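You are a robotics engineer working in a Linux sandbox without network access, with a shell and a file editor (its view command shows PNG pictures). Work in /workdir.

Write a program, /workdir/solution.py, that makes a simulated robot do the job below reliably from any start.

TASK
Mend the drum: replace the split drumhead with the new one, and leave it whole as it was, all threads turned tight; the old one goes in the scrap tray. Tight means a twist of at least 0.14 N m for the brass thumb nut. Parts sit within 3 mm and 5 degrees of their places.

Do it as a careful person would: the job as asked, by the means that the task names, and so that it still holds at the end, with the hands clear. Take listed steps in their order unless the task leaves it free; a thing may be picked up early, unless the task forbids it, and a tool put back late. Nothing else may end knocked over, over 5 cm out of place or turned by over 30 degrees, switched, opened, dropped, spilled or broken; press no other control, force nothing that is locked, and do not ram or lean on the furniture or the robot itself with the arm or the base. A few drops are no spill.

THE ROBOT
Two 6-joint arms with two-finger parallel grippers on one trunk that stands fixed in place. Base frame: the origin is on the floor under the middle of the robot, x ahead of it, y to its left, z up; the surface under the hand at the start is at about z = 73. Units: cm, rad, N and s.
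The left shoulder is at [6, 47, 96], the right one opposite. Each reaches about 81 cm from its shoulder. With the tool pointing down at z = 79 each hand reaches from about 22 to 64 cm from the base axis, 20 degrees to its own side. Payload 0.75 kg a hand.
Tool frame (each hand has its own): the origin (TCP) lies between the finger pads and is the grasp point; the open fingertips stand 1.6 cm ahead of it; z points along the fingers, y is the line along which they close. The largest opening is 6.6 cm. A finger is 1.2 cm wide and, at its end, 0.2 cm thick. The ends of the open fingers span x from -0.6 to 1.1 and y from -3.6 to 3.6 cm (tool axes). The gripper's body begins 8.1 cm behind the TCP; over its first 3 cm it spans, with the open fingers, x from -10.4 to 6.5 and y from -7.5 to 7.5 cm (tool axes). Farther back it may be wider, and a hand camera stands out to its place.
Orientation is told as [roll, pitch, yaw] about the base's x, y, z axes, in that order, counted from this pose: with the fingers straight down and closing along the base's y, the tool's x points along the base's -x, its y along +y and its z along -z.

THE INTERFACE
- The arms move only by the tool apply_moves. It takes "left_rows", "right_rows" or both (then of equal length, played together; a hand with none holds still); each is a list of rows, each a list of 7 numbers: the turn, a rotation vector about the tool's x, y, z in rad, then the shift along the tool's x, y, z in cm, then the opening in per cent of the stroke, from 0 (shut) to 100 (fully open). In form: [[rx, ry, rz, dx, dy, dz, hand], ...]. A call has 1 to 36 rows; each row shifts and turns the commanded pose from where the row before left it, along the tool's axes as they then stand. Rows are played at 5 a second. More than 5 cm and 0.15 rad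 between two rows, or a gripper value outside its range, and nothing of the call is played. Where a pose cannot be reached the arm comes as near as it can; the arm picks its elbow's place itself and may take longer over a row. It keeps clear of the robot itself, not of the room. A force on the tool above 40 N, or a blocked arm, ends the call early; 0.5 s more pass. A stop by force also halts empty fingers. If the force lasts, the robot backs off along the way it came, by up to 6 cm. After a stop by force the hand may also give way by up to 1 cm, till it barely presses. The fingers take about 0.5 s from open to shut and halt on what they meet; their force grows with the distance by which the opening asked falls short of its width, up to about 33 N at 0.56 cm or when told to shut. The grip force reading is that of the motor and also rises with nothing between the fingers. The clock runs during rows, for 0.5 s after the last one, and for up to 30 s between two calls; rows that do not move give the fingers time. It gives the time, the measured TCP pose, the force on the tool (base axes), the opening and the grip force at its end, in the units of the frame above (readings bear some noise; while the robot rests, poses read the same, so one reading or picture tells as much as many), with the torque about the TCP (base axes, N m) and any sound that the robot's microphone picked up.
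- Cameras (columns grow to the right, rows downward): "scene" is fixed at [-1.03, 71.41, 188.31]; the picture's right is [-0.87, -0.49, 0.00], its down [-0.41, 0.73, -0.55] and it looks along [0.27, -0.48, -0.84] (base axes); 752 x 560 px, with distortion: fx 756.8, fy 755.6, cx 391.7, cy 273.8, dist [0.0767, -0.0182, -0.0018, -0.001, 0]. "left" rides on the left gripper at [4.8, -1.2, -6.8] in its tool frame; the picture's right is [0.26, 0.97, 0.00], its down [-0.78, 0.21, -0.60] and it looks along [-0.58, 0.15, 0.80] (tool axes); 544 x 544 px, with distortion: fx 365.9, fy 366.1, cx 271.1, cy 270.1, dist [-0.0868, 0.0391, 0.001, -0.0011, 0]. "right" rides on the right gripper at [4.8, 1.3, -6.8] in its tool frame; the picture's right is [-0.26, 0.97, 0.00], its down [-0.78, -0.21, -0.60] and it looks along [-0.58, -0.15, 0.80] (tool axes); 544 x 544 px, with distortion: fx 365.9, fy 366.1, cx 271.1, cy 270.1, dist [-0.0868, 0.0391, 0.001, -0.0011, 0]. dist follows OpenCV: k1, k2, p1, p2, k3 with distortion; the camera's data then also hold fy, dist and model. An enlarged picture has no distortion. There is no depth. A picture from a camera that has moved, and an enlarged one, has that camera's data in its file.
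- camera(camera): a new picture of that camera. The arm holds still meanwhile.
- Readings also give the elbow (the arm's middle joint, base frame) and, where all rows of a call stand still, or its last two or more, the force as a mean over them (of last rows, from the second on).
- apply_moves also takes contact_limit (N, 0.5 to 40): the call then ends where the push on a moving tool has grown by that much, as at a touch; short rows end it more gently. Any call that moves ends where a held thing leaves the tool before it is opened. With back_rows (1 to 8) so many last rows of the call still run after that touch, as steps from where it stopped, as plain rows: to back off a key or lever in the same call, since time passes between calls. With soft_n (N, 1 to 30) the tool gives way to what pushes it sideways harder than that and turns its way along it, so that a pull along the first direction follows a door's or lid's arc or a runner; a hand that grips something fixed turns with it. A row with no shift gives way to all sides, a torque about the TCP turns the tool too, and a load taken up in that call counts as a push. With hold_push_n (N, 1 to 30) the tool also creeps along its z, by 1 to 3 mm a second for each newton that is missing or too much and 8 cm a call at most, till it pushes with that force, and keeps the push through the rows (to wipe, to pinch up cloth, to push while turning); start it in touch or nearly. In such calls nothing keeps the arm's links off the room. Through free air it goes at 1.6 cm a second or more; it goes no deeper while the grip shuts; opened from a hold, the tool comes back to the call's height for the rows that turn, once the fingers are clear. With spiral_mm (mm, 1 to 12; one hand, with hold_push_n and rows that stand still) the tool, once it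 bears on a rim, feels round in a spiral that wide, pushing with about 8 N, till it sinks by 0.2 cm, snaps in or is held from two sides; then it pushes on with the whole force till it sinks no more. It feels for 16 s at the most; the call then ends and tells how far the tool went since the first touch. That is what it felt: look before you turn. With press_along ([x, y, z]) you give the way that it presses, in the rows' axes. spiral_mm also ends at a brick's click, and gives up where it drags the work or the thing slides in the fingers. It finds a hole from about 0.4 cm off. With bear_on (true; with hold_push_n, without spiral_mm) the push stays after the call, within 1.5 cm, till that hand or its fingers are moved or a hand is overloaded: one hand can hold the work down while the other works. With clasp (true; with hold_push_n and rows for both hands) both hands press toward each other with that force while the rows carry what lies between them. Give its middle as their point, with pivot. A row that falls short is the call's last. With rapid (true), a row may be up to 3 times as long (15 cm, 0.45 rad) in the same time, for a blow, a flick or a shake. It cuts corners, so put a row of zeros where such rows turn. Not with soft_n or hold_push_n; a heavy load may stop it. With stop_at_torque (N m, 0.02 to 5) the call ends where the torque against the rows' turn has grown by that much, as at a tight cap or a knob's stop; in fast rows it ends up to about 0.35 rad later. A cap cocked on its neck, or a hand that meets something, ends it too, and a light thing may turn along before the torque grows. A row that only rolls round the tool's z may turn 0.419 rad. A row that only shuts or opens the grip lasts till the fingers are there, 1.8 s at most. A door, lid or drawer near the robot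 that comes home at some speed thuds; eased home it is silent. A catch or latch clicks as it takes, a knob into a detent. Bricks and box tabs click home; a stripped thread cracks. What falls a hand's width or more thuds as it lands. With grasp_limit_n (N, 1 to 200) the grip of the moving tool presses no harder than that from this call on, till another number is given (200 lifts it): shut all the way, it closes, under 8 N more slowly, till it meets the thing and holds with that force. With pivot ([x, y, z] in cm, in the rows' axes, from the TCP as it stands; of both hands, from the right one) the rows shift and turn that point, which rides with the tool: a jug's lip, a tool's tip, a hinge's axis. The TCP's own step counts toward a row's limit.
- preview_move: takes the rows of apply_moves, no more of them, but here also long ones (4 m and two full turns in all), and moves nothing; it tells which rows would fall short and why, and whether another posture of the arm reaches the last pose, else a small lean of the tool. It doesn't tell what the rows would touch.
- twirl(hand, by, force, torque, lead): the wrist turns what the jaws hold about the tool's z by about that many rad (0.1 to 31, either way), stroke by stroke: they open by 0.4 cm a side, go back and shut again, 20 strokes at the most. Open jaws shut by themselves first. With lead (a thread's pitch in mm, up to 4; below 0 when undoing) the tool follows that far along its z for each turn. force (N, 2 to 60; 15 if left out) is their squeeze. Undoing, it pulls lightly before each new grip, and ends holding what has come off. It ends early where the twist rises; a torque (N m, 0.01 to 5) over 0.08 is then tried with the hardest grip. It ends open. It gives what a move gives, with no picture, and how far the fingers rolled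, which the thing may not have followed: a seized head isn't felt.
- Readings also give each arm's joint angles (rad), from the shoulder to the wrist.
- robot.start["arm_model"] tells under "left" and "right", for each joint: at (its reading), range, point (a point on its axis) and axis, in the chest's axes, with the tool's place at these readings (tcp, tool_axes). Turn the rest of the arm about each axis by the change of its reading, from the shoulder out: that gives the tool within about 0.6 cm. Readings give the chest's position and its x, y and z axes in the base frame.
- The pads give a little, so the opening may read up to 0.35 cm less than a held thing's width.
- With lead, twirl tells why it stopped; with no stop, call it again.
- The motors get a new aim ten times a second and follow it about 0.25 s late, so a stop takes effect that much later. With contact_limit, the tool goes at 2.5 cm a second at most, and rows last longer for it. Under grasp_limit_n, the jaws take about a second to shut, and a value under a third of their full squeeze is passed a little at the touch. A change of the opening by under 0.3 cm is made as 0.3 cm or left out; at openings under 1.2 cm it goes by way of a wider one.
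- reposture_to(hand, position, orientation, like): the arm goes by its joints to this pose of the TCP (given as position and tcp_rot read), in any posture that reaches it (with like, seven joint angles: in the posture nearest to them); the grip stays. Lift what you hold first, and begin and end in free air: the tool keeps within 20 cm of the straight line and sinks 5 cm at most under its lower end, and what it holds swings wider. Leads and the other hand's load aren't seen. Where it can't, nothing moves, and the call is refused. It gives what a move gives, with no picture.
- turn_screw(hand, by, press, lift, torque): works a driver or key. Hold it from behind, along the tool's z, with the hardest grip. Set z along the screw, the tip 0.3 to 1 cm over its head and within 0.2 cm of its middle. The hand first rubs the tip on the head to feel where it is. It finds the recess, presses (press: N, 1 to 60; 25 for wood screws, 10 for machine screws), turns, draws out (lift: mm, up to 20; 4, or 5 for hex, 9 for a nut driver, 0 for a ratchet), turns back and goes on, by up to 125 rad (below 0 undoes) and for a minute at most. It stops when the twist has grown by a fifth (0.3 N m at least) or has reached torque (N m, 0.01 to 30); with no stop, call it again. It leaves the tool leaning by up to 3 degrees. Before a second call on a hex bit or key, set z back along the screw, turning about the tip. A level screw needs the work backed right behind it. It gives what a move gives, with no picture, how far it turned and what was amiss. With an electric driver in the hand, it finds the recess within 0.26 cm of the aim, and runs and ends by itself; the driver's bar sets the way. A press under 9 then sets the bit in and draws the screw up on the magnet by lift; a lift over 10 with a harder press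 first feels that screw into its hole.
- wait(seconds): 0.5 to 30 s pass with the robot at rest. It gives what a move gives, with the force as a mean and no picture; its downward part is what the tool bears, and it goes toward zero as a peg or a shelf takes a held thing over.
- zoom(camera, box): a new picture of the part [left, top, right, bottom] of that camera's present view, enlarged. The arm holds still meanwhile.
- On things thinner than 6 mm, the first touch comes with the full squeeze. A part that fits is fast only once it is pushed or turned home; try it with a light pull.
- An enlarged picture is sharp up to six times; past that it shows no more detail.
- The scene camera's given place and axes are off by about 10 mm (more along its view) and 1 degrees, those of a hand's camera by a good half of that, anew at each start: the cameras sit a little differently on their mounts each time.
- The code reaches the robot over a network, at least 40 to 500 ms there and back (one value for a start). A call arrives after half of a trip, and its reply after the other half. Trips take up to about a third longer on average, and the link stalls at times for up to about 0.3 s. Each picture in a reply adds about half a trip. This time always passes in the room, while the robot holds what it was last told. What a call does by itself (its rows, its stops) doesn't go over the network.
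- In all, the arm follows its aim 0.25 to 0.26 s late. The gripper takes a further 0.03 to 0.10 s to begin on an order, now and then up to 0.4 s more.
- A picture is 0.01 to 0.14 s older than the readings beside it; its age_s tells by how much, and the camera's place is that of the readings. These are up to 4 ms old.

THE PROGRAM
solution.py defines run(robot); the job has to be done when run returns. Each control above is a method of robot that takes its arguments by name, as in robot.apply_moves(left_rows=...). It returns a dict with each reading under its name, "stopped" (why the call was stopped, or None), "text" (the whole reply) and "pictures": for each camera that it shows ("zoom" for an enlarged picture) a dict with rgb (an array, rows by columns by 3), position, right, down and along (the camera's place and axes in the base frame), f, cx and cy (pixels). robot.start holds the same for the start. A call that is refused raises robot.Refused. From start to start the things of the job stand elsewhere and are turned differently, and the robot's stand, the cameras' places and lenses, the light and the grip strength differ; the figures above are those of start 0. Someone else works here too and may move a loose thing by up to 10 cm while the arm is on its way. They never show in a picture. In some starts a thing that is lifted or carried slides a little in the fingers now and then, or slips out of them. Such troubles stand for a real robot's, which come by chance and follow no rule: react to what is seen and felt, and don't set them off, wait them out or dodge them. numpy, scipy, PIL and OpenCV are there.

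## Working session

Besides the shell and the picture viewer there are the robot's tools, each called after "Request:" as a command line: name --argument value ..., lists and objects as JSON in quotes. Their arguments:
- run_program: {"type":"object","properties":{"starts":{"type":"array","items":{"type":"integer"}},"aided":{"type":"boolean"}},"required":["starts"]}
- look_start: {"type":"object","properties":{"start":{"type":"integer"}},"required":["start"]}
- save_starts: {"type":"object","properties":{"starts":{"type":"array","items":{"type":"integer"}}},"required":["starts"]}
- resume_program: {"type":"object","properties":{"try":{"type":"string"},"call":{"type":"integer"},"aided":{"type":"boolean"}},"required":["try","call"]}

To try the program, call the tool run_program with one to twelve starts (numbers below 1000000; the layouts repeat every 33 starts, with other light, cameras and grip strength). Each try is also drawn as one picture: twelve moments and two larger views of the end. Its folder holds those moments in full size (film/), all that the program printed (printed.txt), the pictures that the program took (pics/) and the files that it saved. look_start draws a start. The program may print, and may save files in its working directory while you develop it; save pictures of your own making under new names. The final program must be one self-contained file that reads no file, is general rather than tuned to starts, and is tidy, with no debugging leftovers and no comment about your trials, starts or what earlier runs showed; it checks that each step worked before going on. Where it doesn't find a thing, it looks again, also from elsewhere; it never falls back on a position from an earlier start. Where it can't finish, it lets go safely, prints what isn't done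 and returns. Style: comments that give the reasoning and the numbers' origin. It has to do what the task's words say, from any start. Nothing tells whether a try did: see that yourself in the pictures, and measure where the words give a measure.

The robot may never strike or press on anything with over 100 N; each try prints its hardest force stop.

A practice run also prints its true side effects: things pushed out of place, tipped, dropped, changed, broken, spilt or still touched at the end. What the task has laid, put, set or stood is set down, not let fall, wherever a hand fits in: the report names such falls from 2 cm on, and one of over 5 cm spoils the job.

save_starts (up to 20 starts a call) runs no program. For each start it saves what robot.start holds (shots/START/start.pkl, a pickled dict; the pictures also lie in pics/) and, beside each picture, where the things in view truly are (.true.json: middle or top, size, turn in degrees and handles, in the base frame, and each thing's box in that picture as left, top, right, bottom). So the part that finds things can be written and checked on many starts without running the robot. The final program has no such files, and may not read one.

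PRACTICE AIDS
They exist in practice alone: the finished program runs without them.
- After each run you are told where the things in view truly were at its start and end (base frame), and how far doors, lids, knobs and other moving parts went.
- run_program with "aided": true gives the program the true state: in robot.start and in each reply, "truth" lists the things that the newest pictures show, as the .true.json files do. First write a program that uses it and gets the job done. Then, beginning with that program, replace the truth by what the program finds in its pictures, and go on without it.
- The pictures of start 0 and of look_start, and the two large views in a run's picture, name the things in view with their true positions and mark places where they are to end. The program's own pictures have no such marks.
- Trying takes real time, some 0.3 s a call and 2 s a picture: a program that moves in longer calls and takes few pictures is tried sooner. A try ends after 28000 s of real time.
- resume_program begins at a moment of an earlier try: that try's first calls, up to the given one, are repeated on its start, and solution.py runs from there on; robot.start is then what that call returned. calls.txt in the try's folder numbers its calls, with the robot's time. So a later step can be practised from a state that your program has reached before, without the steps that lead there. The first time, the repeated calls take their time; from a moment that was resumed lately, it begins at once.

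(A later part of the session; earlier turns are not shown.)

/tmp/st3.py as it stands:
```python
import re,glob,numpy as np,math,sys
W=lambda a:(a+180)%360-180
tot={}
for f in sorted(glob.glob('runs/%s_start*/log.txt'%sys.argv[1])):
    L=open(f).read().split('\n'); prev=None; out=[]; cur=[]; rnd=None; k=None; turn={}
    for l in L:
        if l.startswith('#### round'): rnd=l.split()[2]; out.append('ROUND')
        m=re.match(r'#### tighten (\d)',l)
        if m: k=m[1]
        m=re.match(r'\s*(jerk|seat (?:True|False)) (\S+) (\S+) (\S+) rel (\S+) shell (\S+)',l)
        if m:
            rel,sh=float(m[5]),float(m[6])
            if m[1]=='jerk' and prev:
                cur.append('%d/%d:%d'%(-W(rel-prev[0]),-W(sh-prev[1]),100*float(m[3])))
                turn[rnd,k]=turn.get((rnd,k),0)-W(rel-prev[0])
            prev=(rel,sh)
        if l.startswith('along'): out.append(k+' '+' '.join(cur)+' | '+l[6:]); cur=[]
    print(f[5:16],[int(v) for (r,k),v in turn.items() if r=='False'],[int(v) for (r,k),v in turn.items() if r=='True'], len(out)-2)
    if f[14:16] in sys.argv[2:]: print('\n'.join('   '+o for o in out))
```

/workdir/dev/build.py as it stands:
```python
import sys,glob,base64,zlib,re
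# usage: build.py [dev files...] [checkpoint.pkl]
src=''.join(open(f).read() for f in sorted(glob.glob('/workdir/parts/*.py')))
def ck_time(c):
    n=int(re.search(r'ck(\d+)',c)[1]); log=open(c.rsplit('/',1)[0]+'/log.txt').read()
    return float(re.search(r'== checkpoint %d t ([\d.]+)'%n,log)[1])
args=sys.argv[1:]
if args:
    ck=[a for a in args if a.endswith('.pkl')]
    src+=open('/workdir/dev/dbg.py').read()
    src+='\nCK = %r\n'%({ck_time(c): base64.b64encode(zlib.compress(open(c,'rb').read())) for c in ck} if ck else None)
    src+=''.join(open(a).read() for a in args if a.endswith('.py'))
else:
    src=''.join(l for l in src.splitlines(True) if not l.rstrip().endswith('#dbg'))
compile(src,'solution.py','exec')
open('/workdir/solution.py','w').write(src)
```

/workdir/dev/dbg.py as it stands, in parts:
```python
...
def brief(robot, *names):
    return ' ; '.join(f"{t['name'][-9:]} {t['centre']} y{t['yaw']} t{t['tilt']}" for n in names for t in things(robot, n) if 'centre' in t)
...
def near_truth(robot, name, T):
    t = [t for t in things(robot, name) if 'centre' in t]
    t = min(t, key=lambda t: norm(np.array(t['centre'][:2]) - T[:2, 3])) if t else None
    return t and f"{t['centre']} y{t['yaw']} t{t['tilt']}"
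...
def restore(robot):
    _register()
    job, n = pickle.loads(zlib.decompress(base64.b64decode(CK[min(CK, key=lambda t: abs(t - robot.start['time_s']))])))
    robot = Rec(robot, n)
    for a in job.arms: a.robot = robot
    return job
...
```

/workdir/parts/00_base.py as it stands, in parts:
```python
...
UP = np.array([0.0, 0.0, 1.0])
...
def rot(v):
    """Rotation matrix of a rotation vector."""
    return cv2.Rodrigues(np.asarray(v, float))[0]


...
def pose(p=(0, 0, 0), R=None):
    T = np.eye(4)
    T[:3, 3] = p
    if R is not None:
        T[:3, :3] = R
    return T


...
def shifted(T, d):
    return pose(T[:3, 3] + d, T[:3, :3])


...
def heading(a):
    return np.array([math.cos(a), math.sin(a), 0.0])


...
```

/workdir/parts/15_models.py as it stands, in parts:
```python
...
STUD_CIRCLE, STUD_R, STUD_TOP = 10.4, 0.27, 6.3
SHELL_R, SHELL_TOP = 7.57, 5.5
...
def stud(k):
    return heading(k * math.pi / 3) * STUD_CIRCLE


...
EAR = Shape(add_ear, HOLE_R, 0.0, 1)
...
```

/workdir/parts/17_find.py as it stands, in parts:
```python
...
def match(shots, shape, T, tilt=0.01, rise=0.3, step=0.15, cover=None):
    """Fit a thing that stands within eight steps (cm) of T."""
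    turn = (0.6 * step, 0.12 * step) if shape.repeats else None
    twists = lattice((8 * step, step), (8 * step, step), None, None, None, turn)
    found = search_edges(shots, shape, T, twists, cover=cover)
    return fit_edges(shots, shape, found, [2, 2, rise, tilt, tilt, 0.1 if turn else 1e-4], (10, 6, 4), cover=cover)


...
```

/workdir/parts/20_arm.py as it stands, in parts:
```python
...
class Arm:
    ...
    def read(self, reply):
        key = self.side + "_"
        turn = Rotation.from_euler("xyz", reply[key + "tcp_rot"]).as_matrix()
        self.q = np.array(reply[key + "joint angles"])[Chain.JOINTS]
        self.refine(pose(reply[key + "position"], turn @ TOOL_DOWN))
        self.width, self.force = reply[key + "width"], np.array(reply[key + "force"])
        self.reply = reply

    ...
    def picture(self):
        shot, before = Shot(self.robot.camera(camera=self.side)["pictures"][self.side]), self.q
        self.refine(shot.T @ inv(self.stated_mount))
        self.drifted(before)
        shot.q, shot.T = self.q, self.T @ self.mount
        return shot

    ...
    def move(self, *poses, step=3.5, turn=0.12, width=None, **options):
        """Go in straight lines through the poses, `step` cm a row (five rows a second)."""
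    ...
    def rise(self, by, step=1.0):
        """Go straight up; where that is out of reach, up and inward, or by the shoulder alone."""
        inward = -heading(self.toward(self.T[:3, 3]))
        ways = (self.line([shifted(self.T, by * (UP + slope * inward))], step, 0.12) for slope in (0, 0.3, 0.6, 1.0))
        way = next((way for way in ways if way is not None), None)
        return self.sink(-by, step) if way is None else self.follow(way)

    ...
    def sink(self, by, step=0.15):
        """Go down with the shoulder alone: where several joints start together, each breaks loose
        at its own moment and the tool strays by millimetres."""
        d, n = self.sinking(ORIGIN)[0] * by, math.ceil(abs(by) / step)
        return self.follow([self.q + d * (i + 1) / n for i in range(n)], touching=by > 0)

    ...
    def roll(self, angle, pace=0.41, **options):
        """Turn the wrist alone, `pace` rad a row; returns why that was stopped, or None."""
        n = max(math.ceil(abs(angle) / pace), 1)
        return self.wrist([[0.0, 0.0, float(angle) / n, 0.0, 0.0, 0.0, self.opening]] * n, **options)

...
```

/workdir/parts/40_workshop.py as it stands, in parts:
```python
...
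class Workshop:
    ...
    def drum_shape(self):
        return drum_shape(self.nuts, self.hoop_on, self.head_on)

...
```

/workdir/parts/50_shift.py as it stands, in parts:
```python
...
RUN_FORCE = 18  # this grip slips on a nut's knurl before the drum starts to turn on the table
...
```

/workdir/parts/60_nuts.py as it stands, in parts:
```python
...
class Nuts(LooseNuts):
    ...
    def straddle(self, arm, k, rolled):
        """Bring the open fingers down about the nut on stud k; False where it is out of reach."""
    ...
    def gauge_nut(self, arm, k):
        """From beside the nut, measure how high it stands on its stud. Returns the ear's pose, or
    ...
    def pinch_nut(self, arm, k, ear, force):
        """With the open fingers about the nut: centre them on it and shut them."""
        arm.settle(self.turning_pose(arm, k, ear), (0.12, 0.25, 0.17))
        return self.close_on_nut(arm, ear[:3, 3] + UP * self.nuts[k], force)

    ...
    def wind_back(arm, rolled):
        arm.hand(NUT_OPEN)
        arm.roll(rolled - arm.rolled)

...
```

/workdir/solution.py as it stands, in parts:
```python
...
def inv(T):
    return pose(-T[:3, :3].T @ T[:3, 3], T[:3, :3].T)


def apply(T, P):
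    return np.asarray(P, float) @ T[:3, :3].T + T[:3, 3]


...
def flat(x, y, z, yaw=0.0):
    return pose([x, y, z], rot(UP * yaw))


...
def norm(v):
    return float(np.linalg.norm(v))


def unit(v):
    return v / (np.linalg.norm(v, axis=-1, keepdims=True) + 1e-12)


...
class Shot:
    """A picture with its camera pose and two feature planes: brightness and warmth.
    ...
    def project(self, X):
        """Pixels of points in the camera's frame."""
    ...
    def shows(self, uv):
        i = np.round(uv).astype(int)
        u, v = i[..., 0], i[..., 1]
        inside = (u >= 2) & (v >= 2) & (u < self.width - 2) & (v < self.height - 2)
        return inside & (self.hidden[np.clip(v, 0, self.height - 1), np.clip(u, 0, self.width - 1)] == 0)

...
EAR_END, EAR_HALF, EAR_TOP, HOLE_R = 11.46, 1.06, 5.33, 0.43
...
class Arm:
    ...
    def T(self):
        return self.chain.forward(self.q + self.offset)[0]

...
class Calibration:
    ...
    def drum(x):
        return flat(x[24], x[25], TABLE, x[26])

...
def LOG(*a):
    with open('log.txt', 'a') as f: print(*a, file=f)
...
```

```bash
cd /workdir; python3 /tmp/st3.py 065 2>&1 | tail -1 >/dev/null; cat > /tmp/st4.py <<'E'
import re,glob,sys
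W=lambda a:(a+180)%360-180
for f in sorted(glob.glob('runs/%s_start*/log.txt'%sys.argv[1])):
    L=open(f).read().split('\n'); prev=None; out=[]; cur=[]; rnd=None; k=None; turn={}; slack=[]; visits={}
    for l in L:
        if l.startswith('#### round'): rnd=int(l.split()[2]); out.append('ROUND')
        if 'round slack' in l: slack.append(l.split()[-1][0])
        m=re.match(r'#### tighten (\d)',l)
        if m: k=m[1]; visits[rnd]=visits.get(rnd,0)+1
        m=re.match(r'(?:\[\d+\] )*\s*(jerk|seat (?:True|False)) (\S+) (\S+) (\S+) rel (\S+) shell (\S+)',l)
        if m:
            rel,sh=float(m[5]),float(m[6])
            if m[1]=='jerk' and prev:
                cur.append('%d/%d:%d'%(-W(rel-prev[0]),-W(sh-prev[1]),100*float(m[3])))
                turn.setdefault(rnd,{}); turn[rnd][k]=turn[rnd].get(k,0)-W(rel-prev[0])
            prev=(rel,sh)
        if l.startswith('along'): out.append(k+' '+' '.join(cur)+' | '+l[6:]); cur=[]
    print(f[9:16],''.join(slack),list(visits.values()),' | '.join(' '.join('%s:%d'%kv for kv in turn[r].items()) for r in turn if r>0))
    if f[14:16] in sys.argv[2:]: print('\n'.join('   '+o for o in out))
E
python3 /tmp/st4.py 065
```

```text
start80 TFF [6, 10, 7] 0:2 4:2 1:17 3:0 5:5 2:0 | 3:0 1:12 5:3 4:-1 2:0 0:2
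start81 TFF [7, 8, 8] 1:3 2:20 0:0 3:4 4:20 5:28 | 2:0 3:-9 4:0 1:2 5:4 0:1
start82 TFTF [6, 13, 8, 9] 2:39 4:0 0:16 3:0 1:3 5:20 | 0:1 4:0 5:0 1:-1 2:2 3:0 | 2:1 5:12 0:0 1:2 3:0 4:-1
start83 TTF [8, 9, 9] 2:0 5:-1 0:0 1:11 4:30 3:1 | 1:0 2:0 5:0 3:5 4:1 0:7
start84 TFF [9, 7, 10] 3:10 2:-1 4:5 1:0 0:15 5:0 | 2:-1 5:4 4:2 3:6 0:2 1:4
start85 TFF [9, 13, 9] 3:1 5:10 2:0 4:4 0:7 1:1 | 5:0 1:1 3:0 4:2 2:0 0:4
start86  [] 
start87  [] 
start88 TTF [6, 11, 7] 3:34 1:0 4:1 5:37 0:5 2:12 | 2:0 5:0 0:1 1:-1 4:0 3:5
start89 TFF [6, 9, 8] 1:0 3:4 2:14 0:24 4:1 5:0 | 3:-1 4:0 1:2 5:5 2:4 0:-2
start90 TTF [7, 12, 8] 1:6 5:0 4:0 2:18 3:63 0:4 | 0:1 5:0 3:0 1:-1 4:1 2:8
start91 TFF [6, 9, 10] 3:15 2:0 4:6 1:0 5:0 0:34 | 5:0 4:0 2:0 0:3 3:2 1:-1
```

```bash
cd /workdir/runs/065_start87; python3 -c "
import cv2,numpy as np,glob
ims=[cv2.imread(glob.glob('k%03d_*.jpg'%i)[0]) for i in (91,92,93)]
cv2.imwrite('/tmp/a.png',np.hstack(ims))"; cd /workdir; python3 /tmp/st4.py 065 81 | tail -12; grep -h "pull" runs/06[345]_start*/log.txt | sed 's/^\[[0-9]*\] //' | wc -l
```

```text
   0 1/1:17 0/2:36 0/2:25 0/0:25 0/1:9 | 6
   0 0/3:33 | 7
start82 TFTF [6, 13, 8, 9] 2:39 4:0 0:16 3:0 1:3 5:20 | 0:1 4:0 5:0 1:-1 2:2 3:0 | 2:1 5:12 0:0 1:2 3:0 4:-1
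start83 TTF [8, 9, 9] 2:0 5:-1 0:0 1:11 4:30 3:1 | 1:0 2:0 5:0 3:5 4:1 0:7
start84 TFF [9, 7, 10] 3:10 2:-1 4:5 1:0 0:15 5:0 | 2:-1 5:4 4:2 3:6 0:2 1:4
start85 TFF [9, 13, 9] 3:1 5:10 2:0 4:4 0:7 1:1 | 5:0 1:1 3:0 4:2 2:0 0:4
start86  [] 
start87  [] 
start88 TTF [6, 11, 7] 3:34 1:0 4:1 5:37 0:5 2:12 | 2:0 5:0 0:1 1:-1 4:0 3:5
start89 TFF [6, 9, 8] 1:0 3:4 2:14 0:24 4:1 5:0 | 3:-1 4:0 1:2 5:5 2:4 0:-2
start90 TTF [7, 12, 8] 1:6 5:0 4:0 2:18 3:63 0:4 | 0:1 5:0 3:0 1:-1 4:1 2:8
start91 TFF [6, 9, 10] 3:15 2:0 4:6 1:0 5:0 0:34 | 5:0 4:0 2:0 0:3 3:2 1:-1
284
```

View /tmp/a.png

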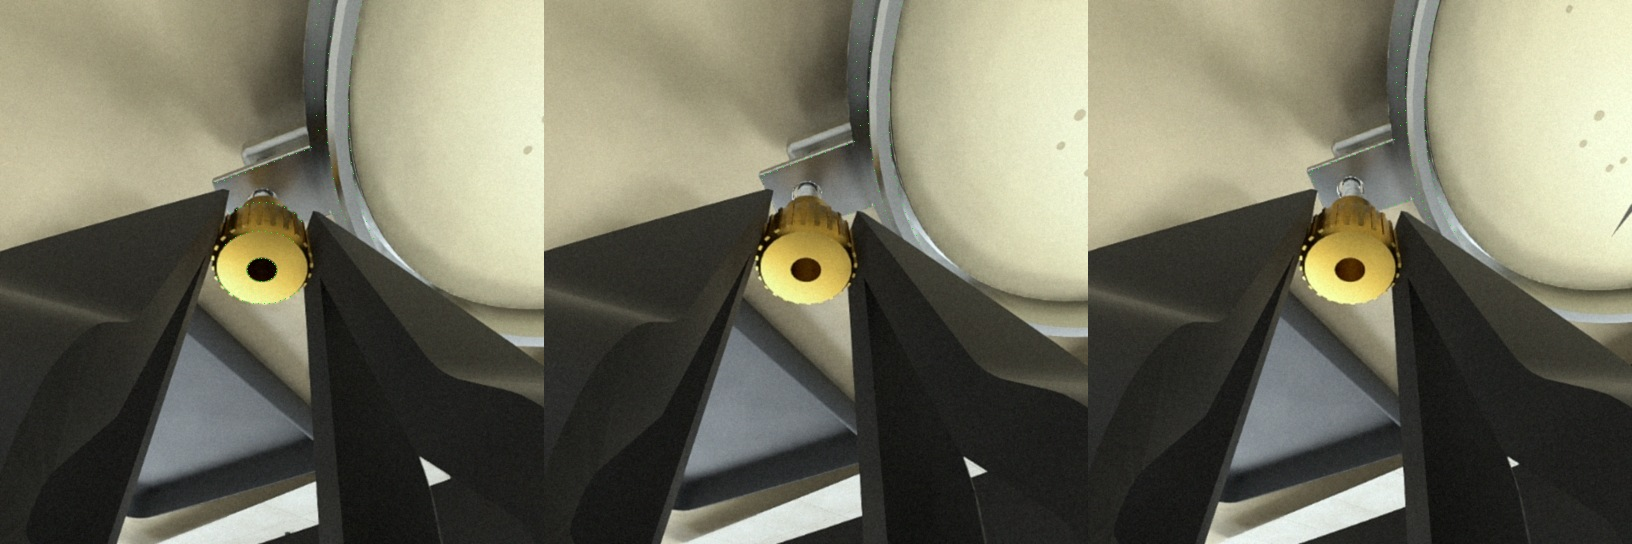

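```bash
cd /workdir; cat > /tmp/pull.py <<'E'
import re,glob,pickle,sys
src=open('/workdir/solution.py').read(); src=src[:src.index("CK = ")]
exec(src); LOG=lambda *a:None
def load(path):
    d,Ts=pickle.load(open(path,'rb')); s=Shot.__new__(Shot); s.__dict__.update(d)
    x = cv2.GaussianBlur(s.rgb.astype(np.float32), (0, 0), 0.8)
    s.light = np.sqrt(x.mean(2) / 64); s.warmth = (x[..., 0] - x[..., 2]) / (x[..., 0] + x[..., 2] + 30); s.planes = np.dstack([s.light, s.warmth])
    return s,Ts
def likeness(a, b, P, Q, slack=3):
    """correlation of the edges at points P in shot a with those at Q in b"""
    def edges(s):
        return np.dstack([cv2.Sobel(s.light, -1, 1, 0), cv2.Sobel(s.light, -1, 0, 1)])
    u, v = a.project(apply(inv(a.T), P)), b.project(apply(inv(b.T), Q))
    ok = a.shows(u) & b.shows(v) & b.shows(u)
    if ok.sum()<50: return 0, ok.sum()
    def take(e, uv):
        x = cv2.remap(e, uv[ok][None].astype(np.float32), None, cv2.INTER_LINEAR)[0]
        x = x/(np.linalg.norm(x,axis=1,keepdims=True)+0.25)
        return unit(x.ravel())
    A, eb = take(edges(a), u), edges(b)
    return max(float(A @ take(eb, v + (i, j))) for i in range(-slack, slack+1) for j in range(-slack, slack+1)), ok.sum()
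rows=[]
for d in sorted(glob.glob('runs/06[2345]_start*')):
    k=None; last=None; nth=0
    for l in open(d+'/log.txt'):
        m=re.match(r'#### nut (?:on )?(\d)',l)
        if m: k=int(m[1])
        m=re.search(r'\[(\d+)\] close',l)
        if m: last=int(m[1]); nth=0
        m=re.search(r'\[(\d+)\] pull \[(.*?)\] shares (\S+) (\S+) \S+ \[(.*?)\] y\S+ t\S+ rum shell \[(.*?)\] y\S+ t(\S+)',l)
        if m:
            step=np.array(m[2].split(),float); shell=np.array(m[6].split(','),float); nut=np.array(m[5].split(','),float)
            a,(T,_)=load(d+'/k%03d_close.pkl'%last)[0],(None,None)
            b,(drum,)=load(d+'/k%03d_pull.pkl'%int(m[1]))
            g=np.array([[x,y,EAR_TOP] for x in np.arange(8.3,12,0.05) for y in np.arange(-1.5,1.51,0.05)])
            P=apply(drum@flat(0,0,0,k*math.pi/3),g)
            free,n=likeness(a,b,P,P); fast,_=likeness(a,b,P,apply(b.T@inv(a.T),P))
            rows.append((d[5:],int(m[1]),nth,step[2],float(m[3]),float(m[4]),free,fast,n,nut[2],shell[2],float(m[7]))); nth+=1
pickle.dump(rows,open('/tmp/pull.pkl','wb')); print(len(rows))
E
python3 /tmp/pull.py; python3 - <<'E'
import pickle,numpy as np
R=pickle.load(open('/tmp/pull.pkl','rb'))
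fr=[r for r in R if r[10]<76.25 and r[11]==0 and r[3]>0.55]; fa=[r for r in R if not(r[10]<76.25 and r[11]==0) and r[3]>0.55]; sm=[r for r in R if r[3]<=0.55]
f=lambda r:'%s k%d n%d step %.2f old %.2f/%.2f new %.2f/%.2f n%d nut %.1f shell %.1f t%d'%r
print('free',len(fr)); [print('  ',f(r)) for r in sorted(fr,key=lambda r:r[6]-r[7])[:12]]
print('fast',len(fa)); [print('  ',f(r)) for r in sorted(fa,key=lambda r:r[7]-r[6])[:12]]
print('old wrong in free',sum(r[5]>r[4]+0.08 for r in fr),'undecided',sum(not(r[4]>max(r[5]+.08,.55)) for r in fr))
print('small',len(sm))
E
```

```text
284
free 256
   065_start89 k262 n0 step 1.33 old 0.92/0.75 new 0.00/0.16 n10 nut 80.8 shell 76.2 t0
   065_start89 k148 n0 step 1.22 old 0.94/0.52 new 0.00/0.11 n34 nut 80.7 shell 76.2 t0
   065_start91 k183 n0 step 1.11 old 0.86/0.68 new 0.00/0.07 n0 nut 80.6 shell 76.2 t0
   064_start76 k59 n0 step 0.76 old 0.92/0.67 new 0.47/0.50 n1737 nut 80.9 shell 76.2 t0
   065_start85 k204 n0 step 1.15 old 0.54/0.46 new 0.00/0.00 n18 nut 80.6 shell 76.2 t0
   065_start85 k205 n1 step 2.22 old 0.38/0.35 new 0.00/0.00 n18 nut 81.7 shell 76.2 t0
   064_start73 k91 n0 step 0.88 old 0.96/0.65 new 0.40/0.39 n1553 nut 81.0 shell 76.2 t0
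   064_start74 k58 n1 step 1.37 old 0.95/0.57 new 0.29/0.27 n1481 nut 81.4 shell 76.2 t0
   065_start86 k95 n1 step 1.38 old 0.90/0.51 new 0.30/0.27 n1879 nut 81.4 shell 76.2 t0
   065_start91 k61 n0 step 1.00 old 0.90/0.60 new 0.77/0.70 n1729 nut 81.2 shell 76.2 t0
   065_start88 k57 n0 step 0.81 old 0.93/0.68 new 0.41/0.33 n2222 nut 80.9 shell 76.2 t0
   063_start65 k95 n1 step 1.39 old 0.79/0.51 new 0.37/0.29 n2045 nut 81.5 shell 76.2 t0
fast 0
old wrong in free 2 undecided 41
small 28
```

```bash
cd /workdir; grep -H "pull \[" runs/*/log.txt | grep -v "76.2\] y\S* t0" | cut -c1-200 | head -20; ls runs | head -3; du -sh runs; df -h /workdir | tail -1; python3 - <<'E'
import pickle
R=pickle.load(open('/tmp/pull.pkl','rb'))
f=lambda r:'%s k%d n%d step %.2f old %.2f/%.2f new %.2f/%.2f n%d nut %.1f shell %.1f t%d'%r
for r in sorted([r for r in R if r[3]>0.55],key=lambda r:r[4]-r[5])[:14]: print(f(r))
E
grep -n -B3 -A6 "\[204\] pull" runs/065_start85/log.txt | cut -c1-200; python3 /tmp/st4.py 065 81 | grep -n "^   3" 
```

```text
runs/042_start11/log.txt:[9] pull [-0.02   0.042  0.379] 0.19 2.03 [34.2, 1.0, 80.4] y-86.0 t1 rum shell [44.4, -1.0, 76.3] y19.0 t1 ; drum hoop [44.5, -0.9, 79.1] y19.0 t1
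runs/043_start11/log.txt:[9] pull [-0.084 -0.104  0.302] 0.39 2.03 [34.4, 1.1, 80.3] y-85.0 t1 rum shell [44.5, -1.0, 76.3] y18.0 t1 ; drum hoop [44.6, -1.0, 79.1] y18.0 t1
runs/043_start11/log.txt:[24] pull [-0.093 -0.042  0.566] 0.74 2.03 [41.1, 9.0, 80.6] y-165.0 t2 rum shell [44.3, -0.7, 76.4] y18.0 t2 ; drum hoop [44.4, -0.8, 79.2] y18.0 t2
runs/044_start11/log.txt:[37] pull [-0.08  -0.267  0.226] 0.24 2.07 [35.3, 1.4, 80.3] y159.0 t1 rum shell [45.1, -2.0, 76.3] y-109.0 t1 ; drum hoop [45.1, -2.1, 79.0] y-110.0 t1
runs/048_start10/log.txt:[111] pull [ 0.078 -0.047  0.476] 0.5 2.06 [51.3, -14.9, 80.5] y-124.0 t1 rum shell [42.0, -19.1, 76.4] y-65.0 t2 ; drum hoop [41.8, -19.1, 79.1] y-65.0 t2
runs/048_start10/log.txt:[128] pull [-0.135  0.21   0.397] 0.38 2.06 [43.1, -8.5, 80.4] y-115.0 t1 rum shell [41.4, -18.7, 76.3] y-70.0 t1 ; drum hoop [41.3, -18.7, 79.1] y-69.0 t1
runs/055_start17/log.txt:[144] pull [-0.009  0.037  0.586] 0.56 2.03 [41.0, 4.4, 80.7] y125.0 t2 rum shell [40.4, -5.9, 76.4] y-123.0 t2
runs/055_start20/log.txt:[71] pull [ 0.099 -0.019  0.216] 0.27 2.05 [35.9, -8.4, 80.3] y26.0 t1 rum shell [41.3, 0.5, 76.3] y-151.0 t1
runs/055_start28/log.txt:[75] pull [-0.082 -0.259  0.397] 0.36 2.07 [34.0, 1.2, 80.4] y-176.0 t1 rum shell [42.9, -4.1, 76.3] y-1.0 t1
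runs/055_start30/log.txt:[142] pull [-0.145  0.114  0.422] 0.44 2.07 [42.0, -5.5, 80.4] y98.0 t1 rum shell [48.0, -13.8, 76.3] y96.0 t1
runs/055_start32/log.txt:[71] pull [ 0.079 -0.279  0.284] 0.27 2.07 [34.3, 4.5, 80.3] y-174.0 t1 rum shell [43.9, 0.7, 76.3] y8.0 t1
runs/057_start35/log.txt:[70] pull [-0.249  0.142  0.59 ] gap 0.01 2.07 [39.8, -8.0, 80.6] y86.0 t2 rum shell [43.6, -17.6, 76.4] y-98.0 t2
runs/057_start35/log.txt:[71] pull [-0.039  0.061  2.133] gap 1.75 2.11 [39.8, -7.8, 82.1] y85.0 t7 rum shell [43.5, -16.9, 77.0] y-99.0 t7
002_start1
004_start0
005_start0
42G	runs
/dev/vda        252G   44G   38G  54% /
065_start87 k93 n1 step 1.59 old 0.67/0.84 new 0.71/0.19 n2211 nut 81.8 shell 76.2 t0
065_start90 k63 n0 step 0.76 old 0.70/0.82 new 0.74/0.59 n1968 nut 80.9 shell 76.2 t0
064_start76 k43 n0 step 0.88 old 0.75/0.83 new 0.57/0.27 n2107 nut 81.0 shell 76.2 t0
063_start65 k94 n0 step 0.68 old 0.89/0.96 new 0.45/0.26 n2045 nut 80.8 shell 76.2 t0
065_start87 k92 n0 step 0.55 old 0.69/0.73 new 0.82/0.42 n2211 nut 80.8 shell 76.2 t0
065_start87 k57 n0 step 0.81 old 0.79/0.83 new 0.78/0.46 n2210 nut 80.9 shell 76.2 t0
063_start59 k27 n0 step 0.61 old 0.97/1.00 new 0.78/0.24 n1938 nut 80.7 shell 76.2 t0
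065_start84 k42 n0 step 0.78 old 0.73/0.76 new 0.76/0.46 n2170 nut 80.9 shell 76.2 t0
065_start86 k12 n0 step 0.89 old 0.78/0.80 new 0.84/0.22 n2310 nut 81.0 shell 76.2 t0
065_start86 k78 n0 step 0.59 old 0.97/0.99 new 0.77/0.24 n2201 nut 80.7 shell 76.2 t0
063_start61 k63 n0 step 0.95 old 0.49/0.50 new 0.74/0.26 n2185 nut 81.1 shell 76.2 t0
063_start66 k28 n0 step 0.80 old 0.87/0.88 new 0.83/0.28 n2195 nut 80.9 shell 76.2 t0
064_start76 k89 n0 step 0.57 old 0.81/0.81 new 0.82/0.28 n1450 nut 80.7 shell 76.2 t0
064_start71 k94 n0 step 0.59 old 0.88/0.87 new 0.80/0.33 n1758 nut 80.7 shell 76.2 t0
610-[202] close 0.88 58 [ 1.446  0.377  0.038  0.001 -0.001 -0.196]
611-on? [ 1.503 -0.456 -0.117] [48.6, -13.0, 79.5] y-60.0 t1  [42.3, -3.0, 76.2] y-25.0 t0
612-[203] close 0.83 59 [ 0.036 -0.029  0.044  0.001 -0.001 -0.036]
613:[204] pull [-0.013 -0.051  1.147] shares 0.54 0.46 2.03 [48.6, -13.1, 80.6] y-59.0 t1 rum shell [42.3, -3.0, 76.2] y-25.0 t0
614-[205] pull [0.243 0.208 2.223] shares 0.38 0.35 2.03 [48.8, -12.8, 81.7] y-60.0 t1 rum shell [42.3, -3.0, 76.2] y-25.0 t0
615-back down 0.08153792244476676
616-[206] close 0.51 70 [-0.834  1.264 -0.048  0.002 -0.     0.073]
617-on? None [48.4, -12.8, 79.4] y43.0 t1  [42.6, -2.9, 76.2] y-21.0 t0
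618-go right [ 47.196 -13.026  84.93 ] rise 0 1 1.1
619-[207] close 0.65 525 [-0.251  0.323 -0.059 -0.012 -0.011  0.241]
8:   3  | 0
10:   3 4/1:27 0/0:28 0/1:30 1/-1:26 0/7:31 | 11
15:   3 0/6:36 0/2:25 0/0:28 0/1:12 | 3
16:   3 5/0:32 -1/4:34 0/0:22 0/2:33 | 7
22:   3 1/3:31 -1/3:25 0/0:26 1/7:31 -1/1:11 -9/1:7 | 11
```

```bash
cd /workdir; sed -n '1,/^rows=/p' /tmp/pull.py > /tmp/pull2.py; cat >> /tmp/pull2.py <<'E'
for d in sorted(glob.glob('runs/06[2345]_start*'))+['runs/057_start35','runs/055_start17','runs/043_start11']:
    k=None; last=None; nth=0
    for l in open(d+'/log.txt'):
        m=re.match(r'#### nut (?:on )?(\d)',l)
        if m: k=int(m[1])
        m=re.search(r'\[(\d+)\] close',l)
        if m: last=int(m[1]); nth=0
        m=re.search(r'\[(\d+)\] pull \[(.*?)\] .* \[(.*?)\] y\S+ t\S+ rum shell \[(.*?)\] y\S+ t(\d+)',l)
        if m:
            step=np.array(m[2].split(),float); shell=np.array(m[4].split(','),float)
            if step[2]<0.55: continue
            fast=shell[2]>76.25
            if d<'runs/06' and not fast: continue
            a,(drum,*_)=load(d+'/k%03d_close.pkl'%last)
            b,Ts=load(d+'/k%03d_pull.pkl'%int(m[1]))
            if k is None: k=min(range(6),key=lambda j:norm((apply(drum,stud(j))-a.T[:3,3])[:2]))
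            shape, ear = drum_shape({}, True, True), stud(k) + UP * EAR_TOP
            tip = rot(heading(k * math.pi / 3 - math.pi / 2) * step[2] / (STUD_CIRCLE + SHELL_R))
            TT=shifted(drum @ pose(ear, tip) @ pose(-ear), step)
            v=[match([b], shape, drum, rise=0.12, step=0.1).share, match([b], shape, drum, rise=0.12, step=0.03).share, match([b], shape, TT, rise=0.12, step=0.1).share, match([b], shape, TT, rise=0.05, step=0.02).share]
            E=flat(*ear,k*math.pi/3)
            v+=[match([b],EAR,T@E,tilt=0.002,rise=0.1,step=0.03).share for T in (drum,TT)]
            g=np.array([[x,y,EAR_TOP] for x in np.arange(8.3,12,0.05) for y in np.arange(-1.5,1.51,0.05)])
            P=apply(drum@flat(0,0,0,k*math.pi/3),g)
            v+=[likeness(a,b,P,P)[0],likeness(a,b,P,apply(b.T@inv(a.T),P))[0]]
            rows.append((d[5:],int(m[1]),fast,step[2],*v))
pickle.dump(rows,open('/tmp/pull.pkl','wb')); print(len(rows))
E
python3 /tmp/pull2.py; cat > /tmp/pull3.py <<'E'
import pickle,numpy as np
R=pickle.load(open('/tmp/pull.pkl','rb'))
f=lambda r:'%s k%d %d step %.2f stand %.2f %.2f tip %.2f %.2f ear %.2f/%.2f ncc %.2f/%.2f'%r
[print(f(r)) for r in R if r[2]]
F=[r for r in R if not r[2]]
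for name,g in (('old',lambda r:r[4]-r[6]),('max-narrow',lambda r:max(r[4],r[5])-r[7]),('ear',lambda r:r[8]-r[9]),('both',lambda r:max(r[4],r[5])-r[7]+r[8]-r[9]),('old+ear',lambda r:r[4]-r[6]+r[8]-r[9]),('old+ncc',lambda r:r[4]-r[6]+r[10]-r[11])):
    x=np.array([g(r) for r in F]); big=np.array([r[3]>1.2 for r in F])
    print(name,np.sort(x)[:6].round(2),np.percentile(x,[10,50]).round(2),'big',np.sort(x[big])[:4].round(2),'fast',[round(g(r),2) for r in R if r[2]])
E
python3 /tmp/pull3.py
```

```text
260
057_start35 k70 1 step 0.59 stand 0.72 0.72 tip 0.94 0.93 ear 0.89/0.97 ncc 0.26/0.74
057_start35 k71 1 step 2.13 stand 0.69 0.48 tip 0.90 0.90 ear 0.61/0.97 ncc 0.30/0.25
055_start17 k144 1 step 0.59 stand 0.81 0.79 tip 0.79 0.81 ear 0.84/0.85 ncc 0.49/0.82
043_start11 k24 1 step 0.57 stand 0.84 0.84 tip 0.76 0.76 ear 0.69/0.90 ncc 0.62/0.70
old [-0.18 -0.12 -0.07 -0.06 -0.06 -0.04] [0.05 0.22] big [-0.18  0.03  0.07  0.08] fast [-0.22, -0.21, 0.02, 0.08]
max-narrow [-0.05 -0.03 -0.02 -0.02 -0.02 -0.  ] [0.1  0.29] big [-0.02  0.01  0.03  0.08] fast [-0.21, -0.21, -0.0, 0.08]
ear [-0.5  -0.42 -0.25 -0.2  -0.19 -0.13] [-0.04  0.11] big [-0.5  -0.42 -0.25 -0.2 ] fast [-0.08, -0.36, -0.01, -0.21]
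both [-0.11 -0.09 -0.08 -0.06 -0.06 -0.06] [0.13 0.4 ] big [-0.06  0.09  0.1   0.11] fast [-0.28, -0.57, -0.01, -0.13]
old+ear [-0.16 -0.16 -0.13 -0.1  -0.09 -0.08] [0.08 0.34] big [-0.07 -0.06  0.03  0.06] fast [-0.29, -0.57, 0.01, -0.12]
old+ncc [0.02 0.11 0.13 0.13 0.22 0.23] [0.43 0.7 ] big [0.31 0.32 0.33 0.33] fast [-0.7, -0.16, -0.32, -0.0]
```

```bash
cd /workdir; cat dev/r1.py | head -20; cat > dev/r87.py <<'E'

def run(robot):
    job = restore(robot); robot = job.arms[0].robot
    arm, k = job.arms[0], 0
    def st(tag): arm.picture(); LOG('>>', tag, arm.width, round(arm.rolled, 2), near_truth(robot, 'nut', arm.T), brief(robot, 'shell'))
    job.straddle(arm, k, 0.0)
    ear = job.gauge_nut(arm, k); job.pinch_nut(arm, k, ear, RUN_FORCE); st('pinched')
    low = arm.T
    for i in range(3):
        arm.rise(0.5, 0.25); st('rise')
    arm.move(low, step=0.25); arm.sink(0.2); st('down')
    arm.roll(-0.6); st('back 0.6')
    job.wind_back(arm, -1.5)
    ear = job.gauge_nut(arm, k); job.pinch_nut(arm, k, ear, RUN_FORCE); st('pinched')
    arm.roll(3.0); st('fwd 3')
    for i in range(4):
        arm.roll(-1.0); st('back 1')
    for i in range(3):
        arm.rise(0.5, 0.25); st('rise')
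E
python3 dev/build.py dev/r87.py runs/065_start87/ck0457.pkl
```

```text
def run(robot):
    job = restore(robot); robot = job.arms[0].robot
    try:
        job.seat_new_head()
        job.fit_hoop()
    except Trouble as t:
        print('TROUBLE', t)
    LOG('END', brief(robot, 'hoop', 'new', 'shell'))
```

Request:
resume_program --try "065_start87" --call 457 --aided true

```text
start 87: the program ran to its end; ended at 800 s after 44 calls; force stops 0; side effects: drum nut is still touched; picture: runs/066_start87/film.png
truly, at the start (base frame, cm): blue drum shell middle [39.3, -3.3, 76.2], turned -76.0 degrees; drum hoop middle [39.3, -3.3, 79.0], turned -76.0 degrees; new drumhead middle [37.2, -35.5, 77.5], turned -126.0 degrees; brass thumb nut middle [46.5, -10.8, 79.5], turned -76.0 degrees; brass thumb nut middle [49.4, -0.9, 79.5], turned -76.0 degrees; brass thumb nut middle [42.2, 6.7, 79.5], turned -76.0 degrees; brass thumb nut middle [32.1, 4.2, 79.5], turned -76.0 degrees; brass thumb nut middle [29.2, -5.8, 79.5], turned -76.0 degrees; brass thumb nut middle [36.3, -13.3, 79.5], turned -76.0 degrees; split drumhead middle [39.3, -3.3, 78.0], turned -76.0 degrees; drum scrap top [35.8, 27.8, 73.4], turned -101.0 degrees; scrap tray middle [35.8, 27.8, 74.4], turned -101.0 degrees
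truly, at the end (base frame, cm): blue drum shell middle [38.4, -3.1, 76.2], turned -22.0 degrees; drum hoop middle [38.4, -3.0, 78.9], turned -22.0 degrees; new drumhead middle [37.2, -35.5, 77.5], turned -126.0 degrees; brass thumb nut middle [32.0, -65.8, 74.2], turned 157.0 degrees; brass thumb nut middle [42.6, 6.2, 82.2], turned 169.0 degrees; brass thumb nut middle [35.4, 46.4, 74.2], turned -72.0 degrees; brass thumb nut middle [33.2, 51.5, 74.2], turned -34.0 degrees; brass thumb nut middle [35.8, -55.8, 74.2], turned 178.0 degrees; brass thumb nut middle [34.0, -61.0, 74.2], turned 168.0 degrees; split drumhead middle [38.3, -3.1, 78.0], turned -22.0 degrees; drum scrap top [35.8, 27.8, 73.4], turned -101.0 degrees; scrap tray middle [35.8, 27.8, 74.4], turned -101.0 degrees; drum leaflet middle [71.8, -7.8, 86.3], turned -94.0 degrees
```

```bash
cd /workdir; grep ">>\|call" runs/066_start87/log.txt | cut -c1-200
```

```text
>> pinched 2.11 0.0 [42.6, 6.3, 80.1] y102.0 t0 rum shell [38.3, -3.2, 76.2] y-25.0 t0
>> rise 2.11 0.0 [42.5, 6.3, 80.2] y102.0 t0 rum shell [38.3, -3.2, 76.2] y-24.0 t0
>> rise 2.11 0.0 [42.3, 6.3, 80.4] y102.0 t1 rum shell [38.2, -3.2, 76.3] y-24.0 t1
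>> rise 2.14 0.0 [42.3, 6.2, 80.9] y102.0 t3 rum shell [38.2, -3.1, 76.5] y-24.0 t3
>> down 2.11 0.01 [42.7, 6.4, 80.1] y102.0 t0 rum shell [38.4, -3.1, 76.2] y-25.0 t0
>> back 0.6 2.14 -0.57 [42.5, 6.5, 80.1] y109.0 t0 rum shell [38.5, -3.1, 76.2] y-23.0 t0
>> pinched 2.06 -1.5 [42.4, 6.6, 80.1] y109.0 t0 rum shell [38.4, -3.1, 76.2] y-22.0 t0
>> fwd 3 2.06 1.49 [42.3, 6.6, 80.0] y-61.0 t0 rum shell [38.4, -3.0, 76.2] y-22.0 t0
>> back 1 2.06 0.5 [42.2, 6.7, 80.1] y-4.0 t0 rum shell [38.4, -3.0, 76.2] y-22.0 t0
>> back 1 2.06 -0.49 [42.2, 6.7, 80.1] y54.0 t0 rum shell [38.4, -3.0, 76.2] y-22.0 t0
>> back 1 2.06 -1.49 [42.2, 6.6, 80.1] y111.0 t0 rum shell [38.4, -3.0, 76.2] y-22.0 t0
>> back 1 2.06 -2.49 [42.2, 6.6, 80.1] y168.0 t1 rum shell [38.4, -3.0, 76.2] y-22.0 t0
>> rise 2.06 -2.5 [42.5, 6.4, 80.9] y169.0 t1 rum shell [38.4, -3.1, 76.2] y-22.0 t0
>> rise 2.06 -2.5 [42.5, 6.3, 81.5] y169.0 t1 rum shell [38.4, -3.1, 76.2] y-22.0 t0
>> rise 2.06 -2.5 [42.6, 6.2, 82.2] y169.0 t1 rum shell [38.4, -3.1, 76.2] y-22.0 t0
```

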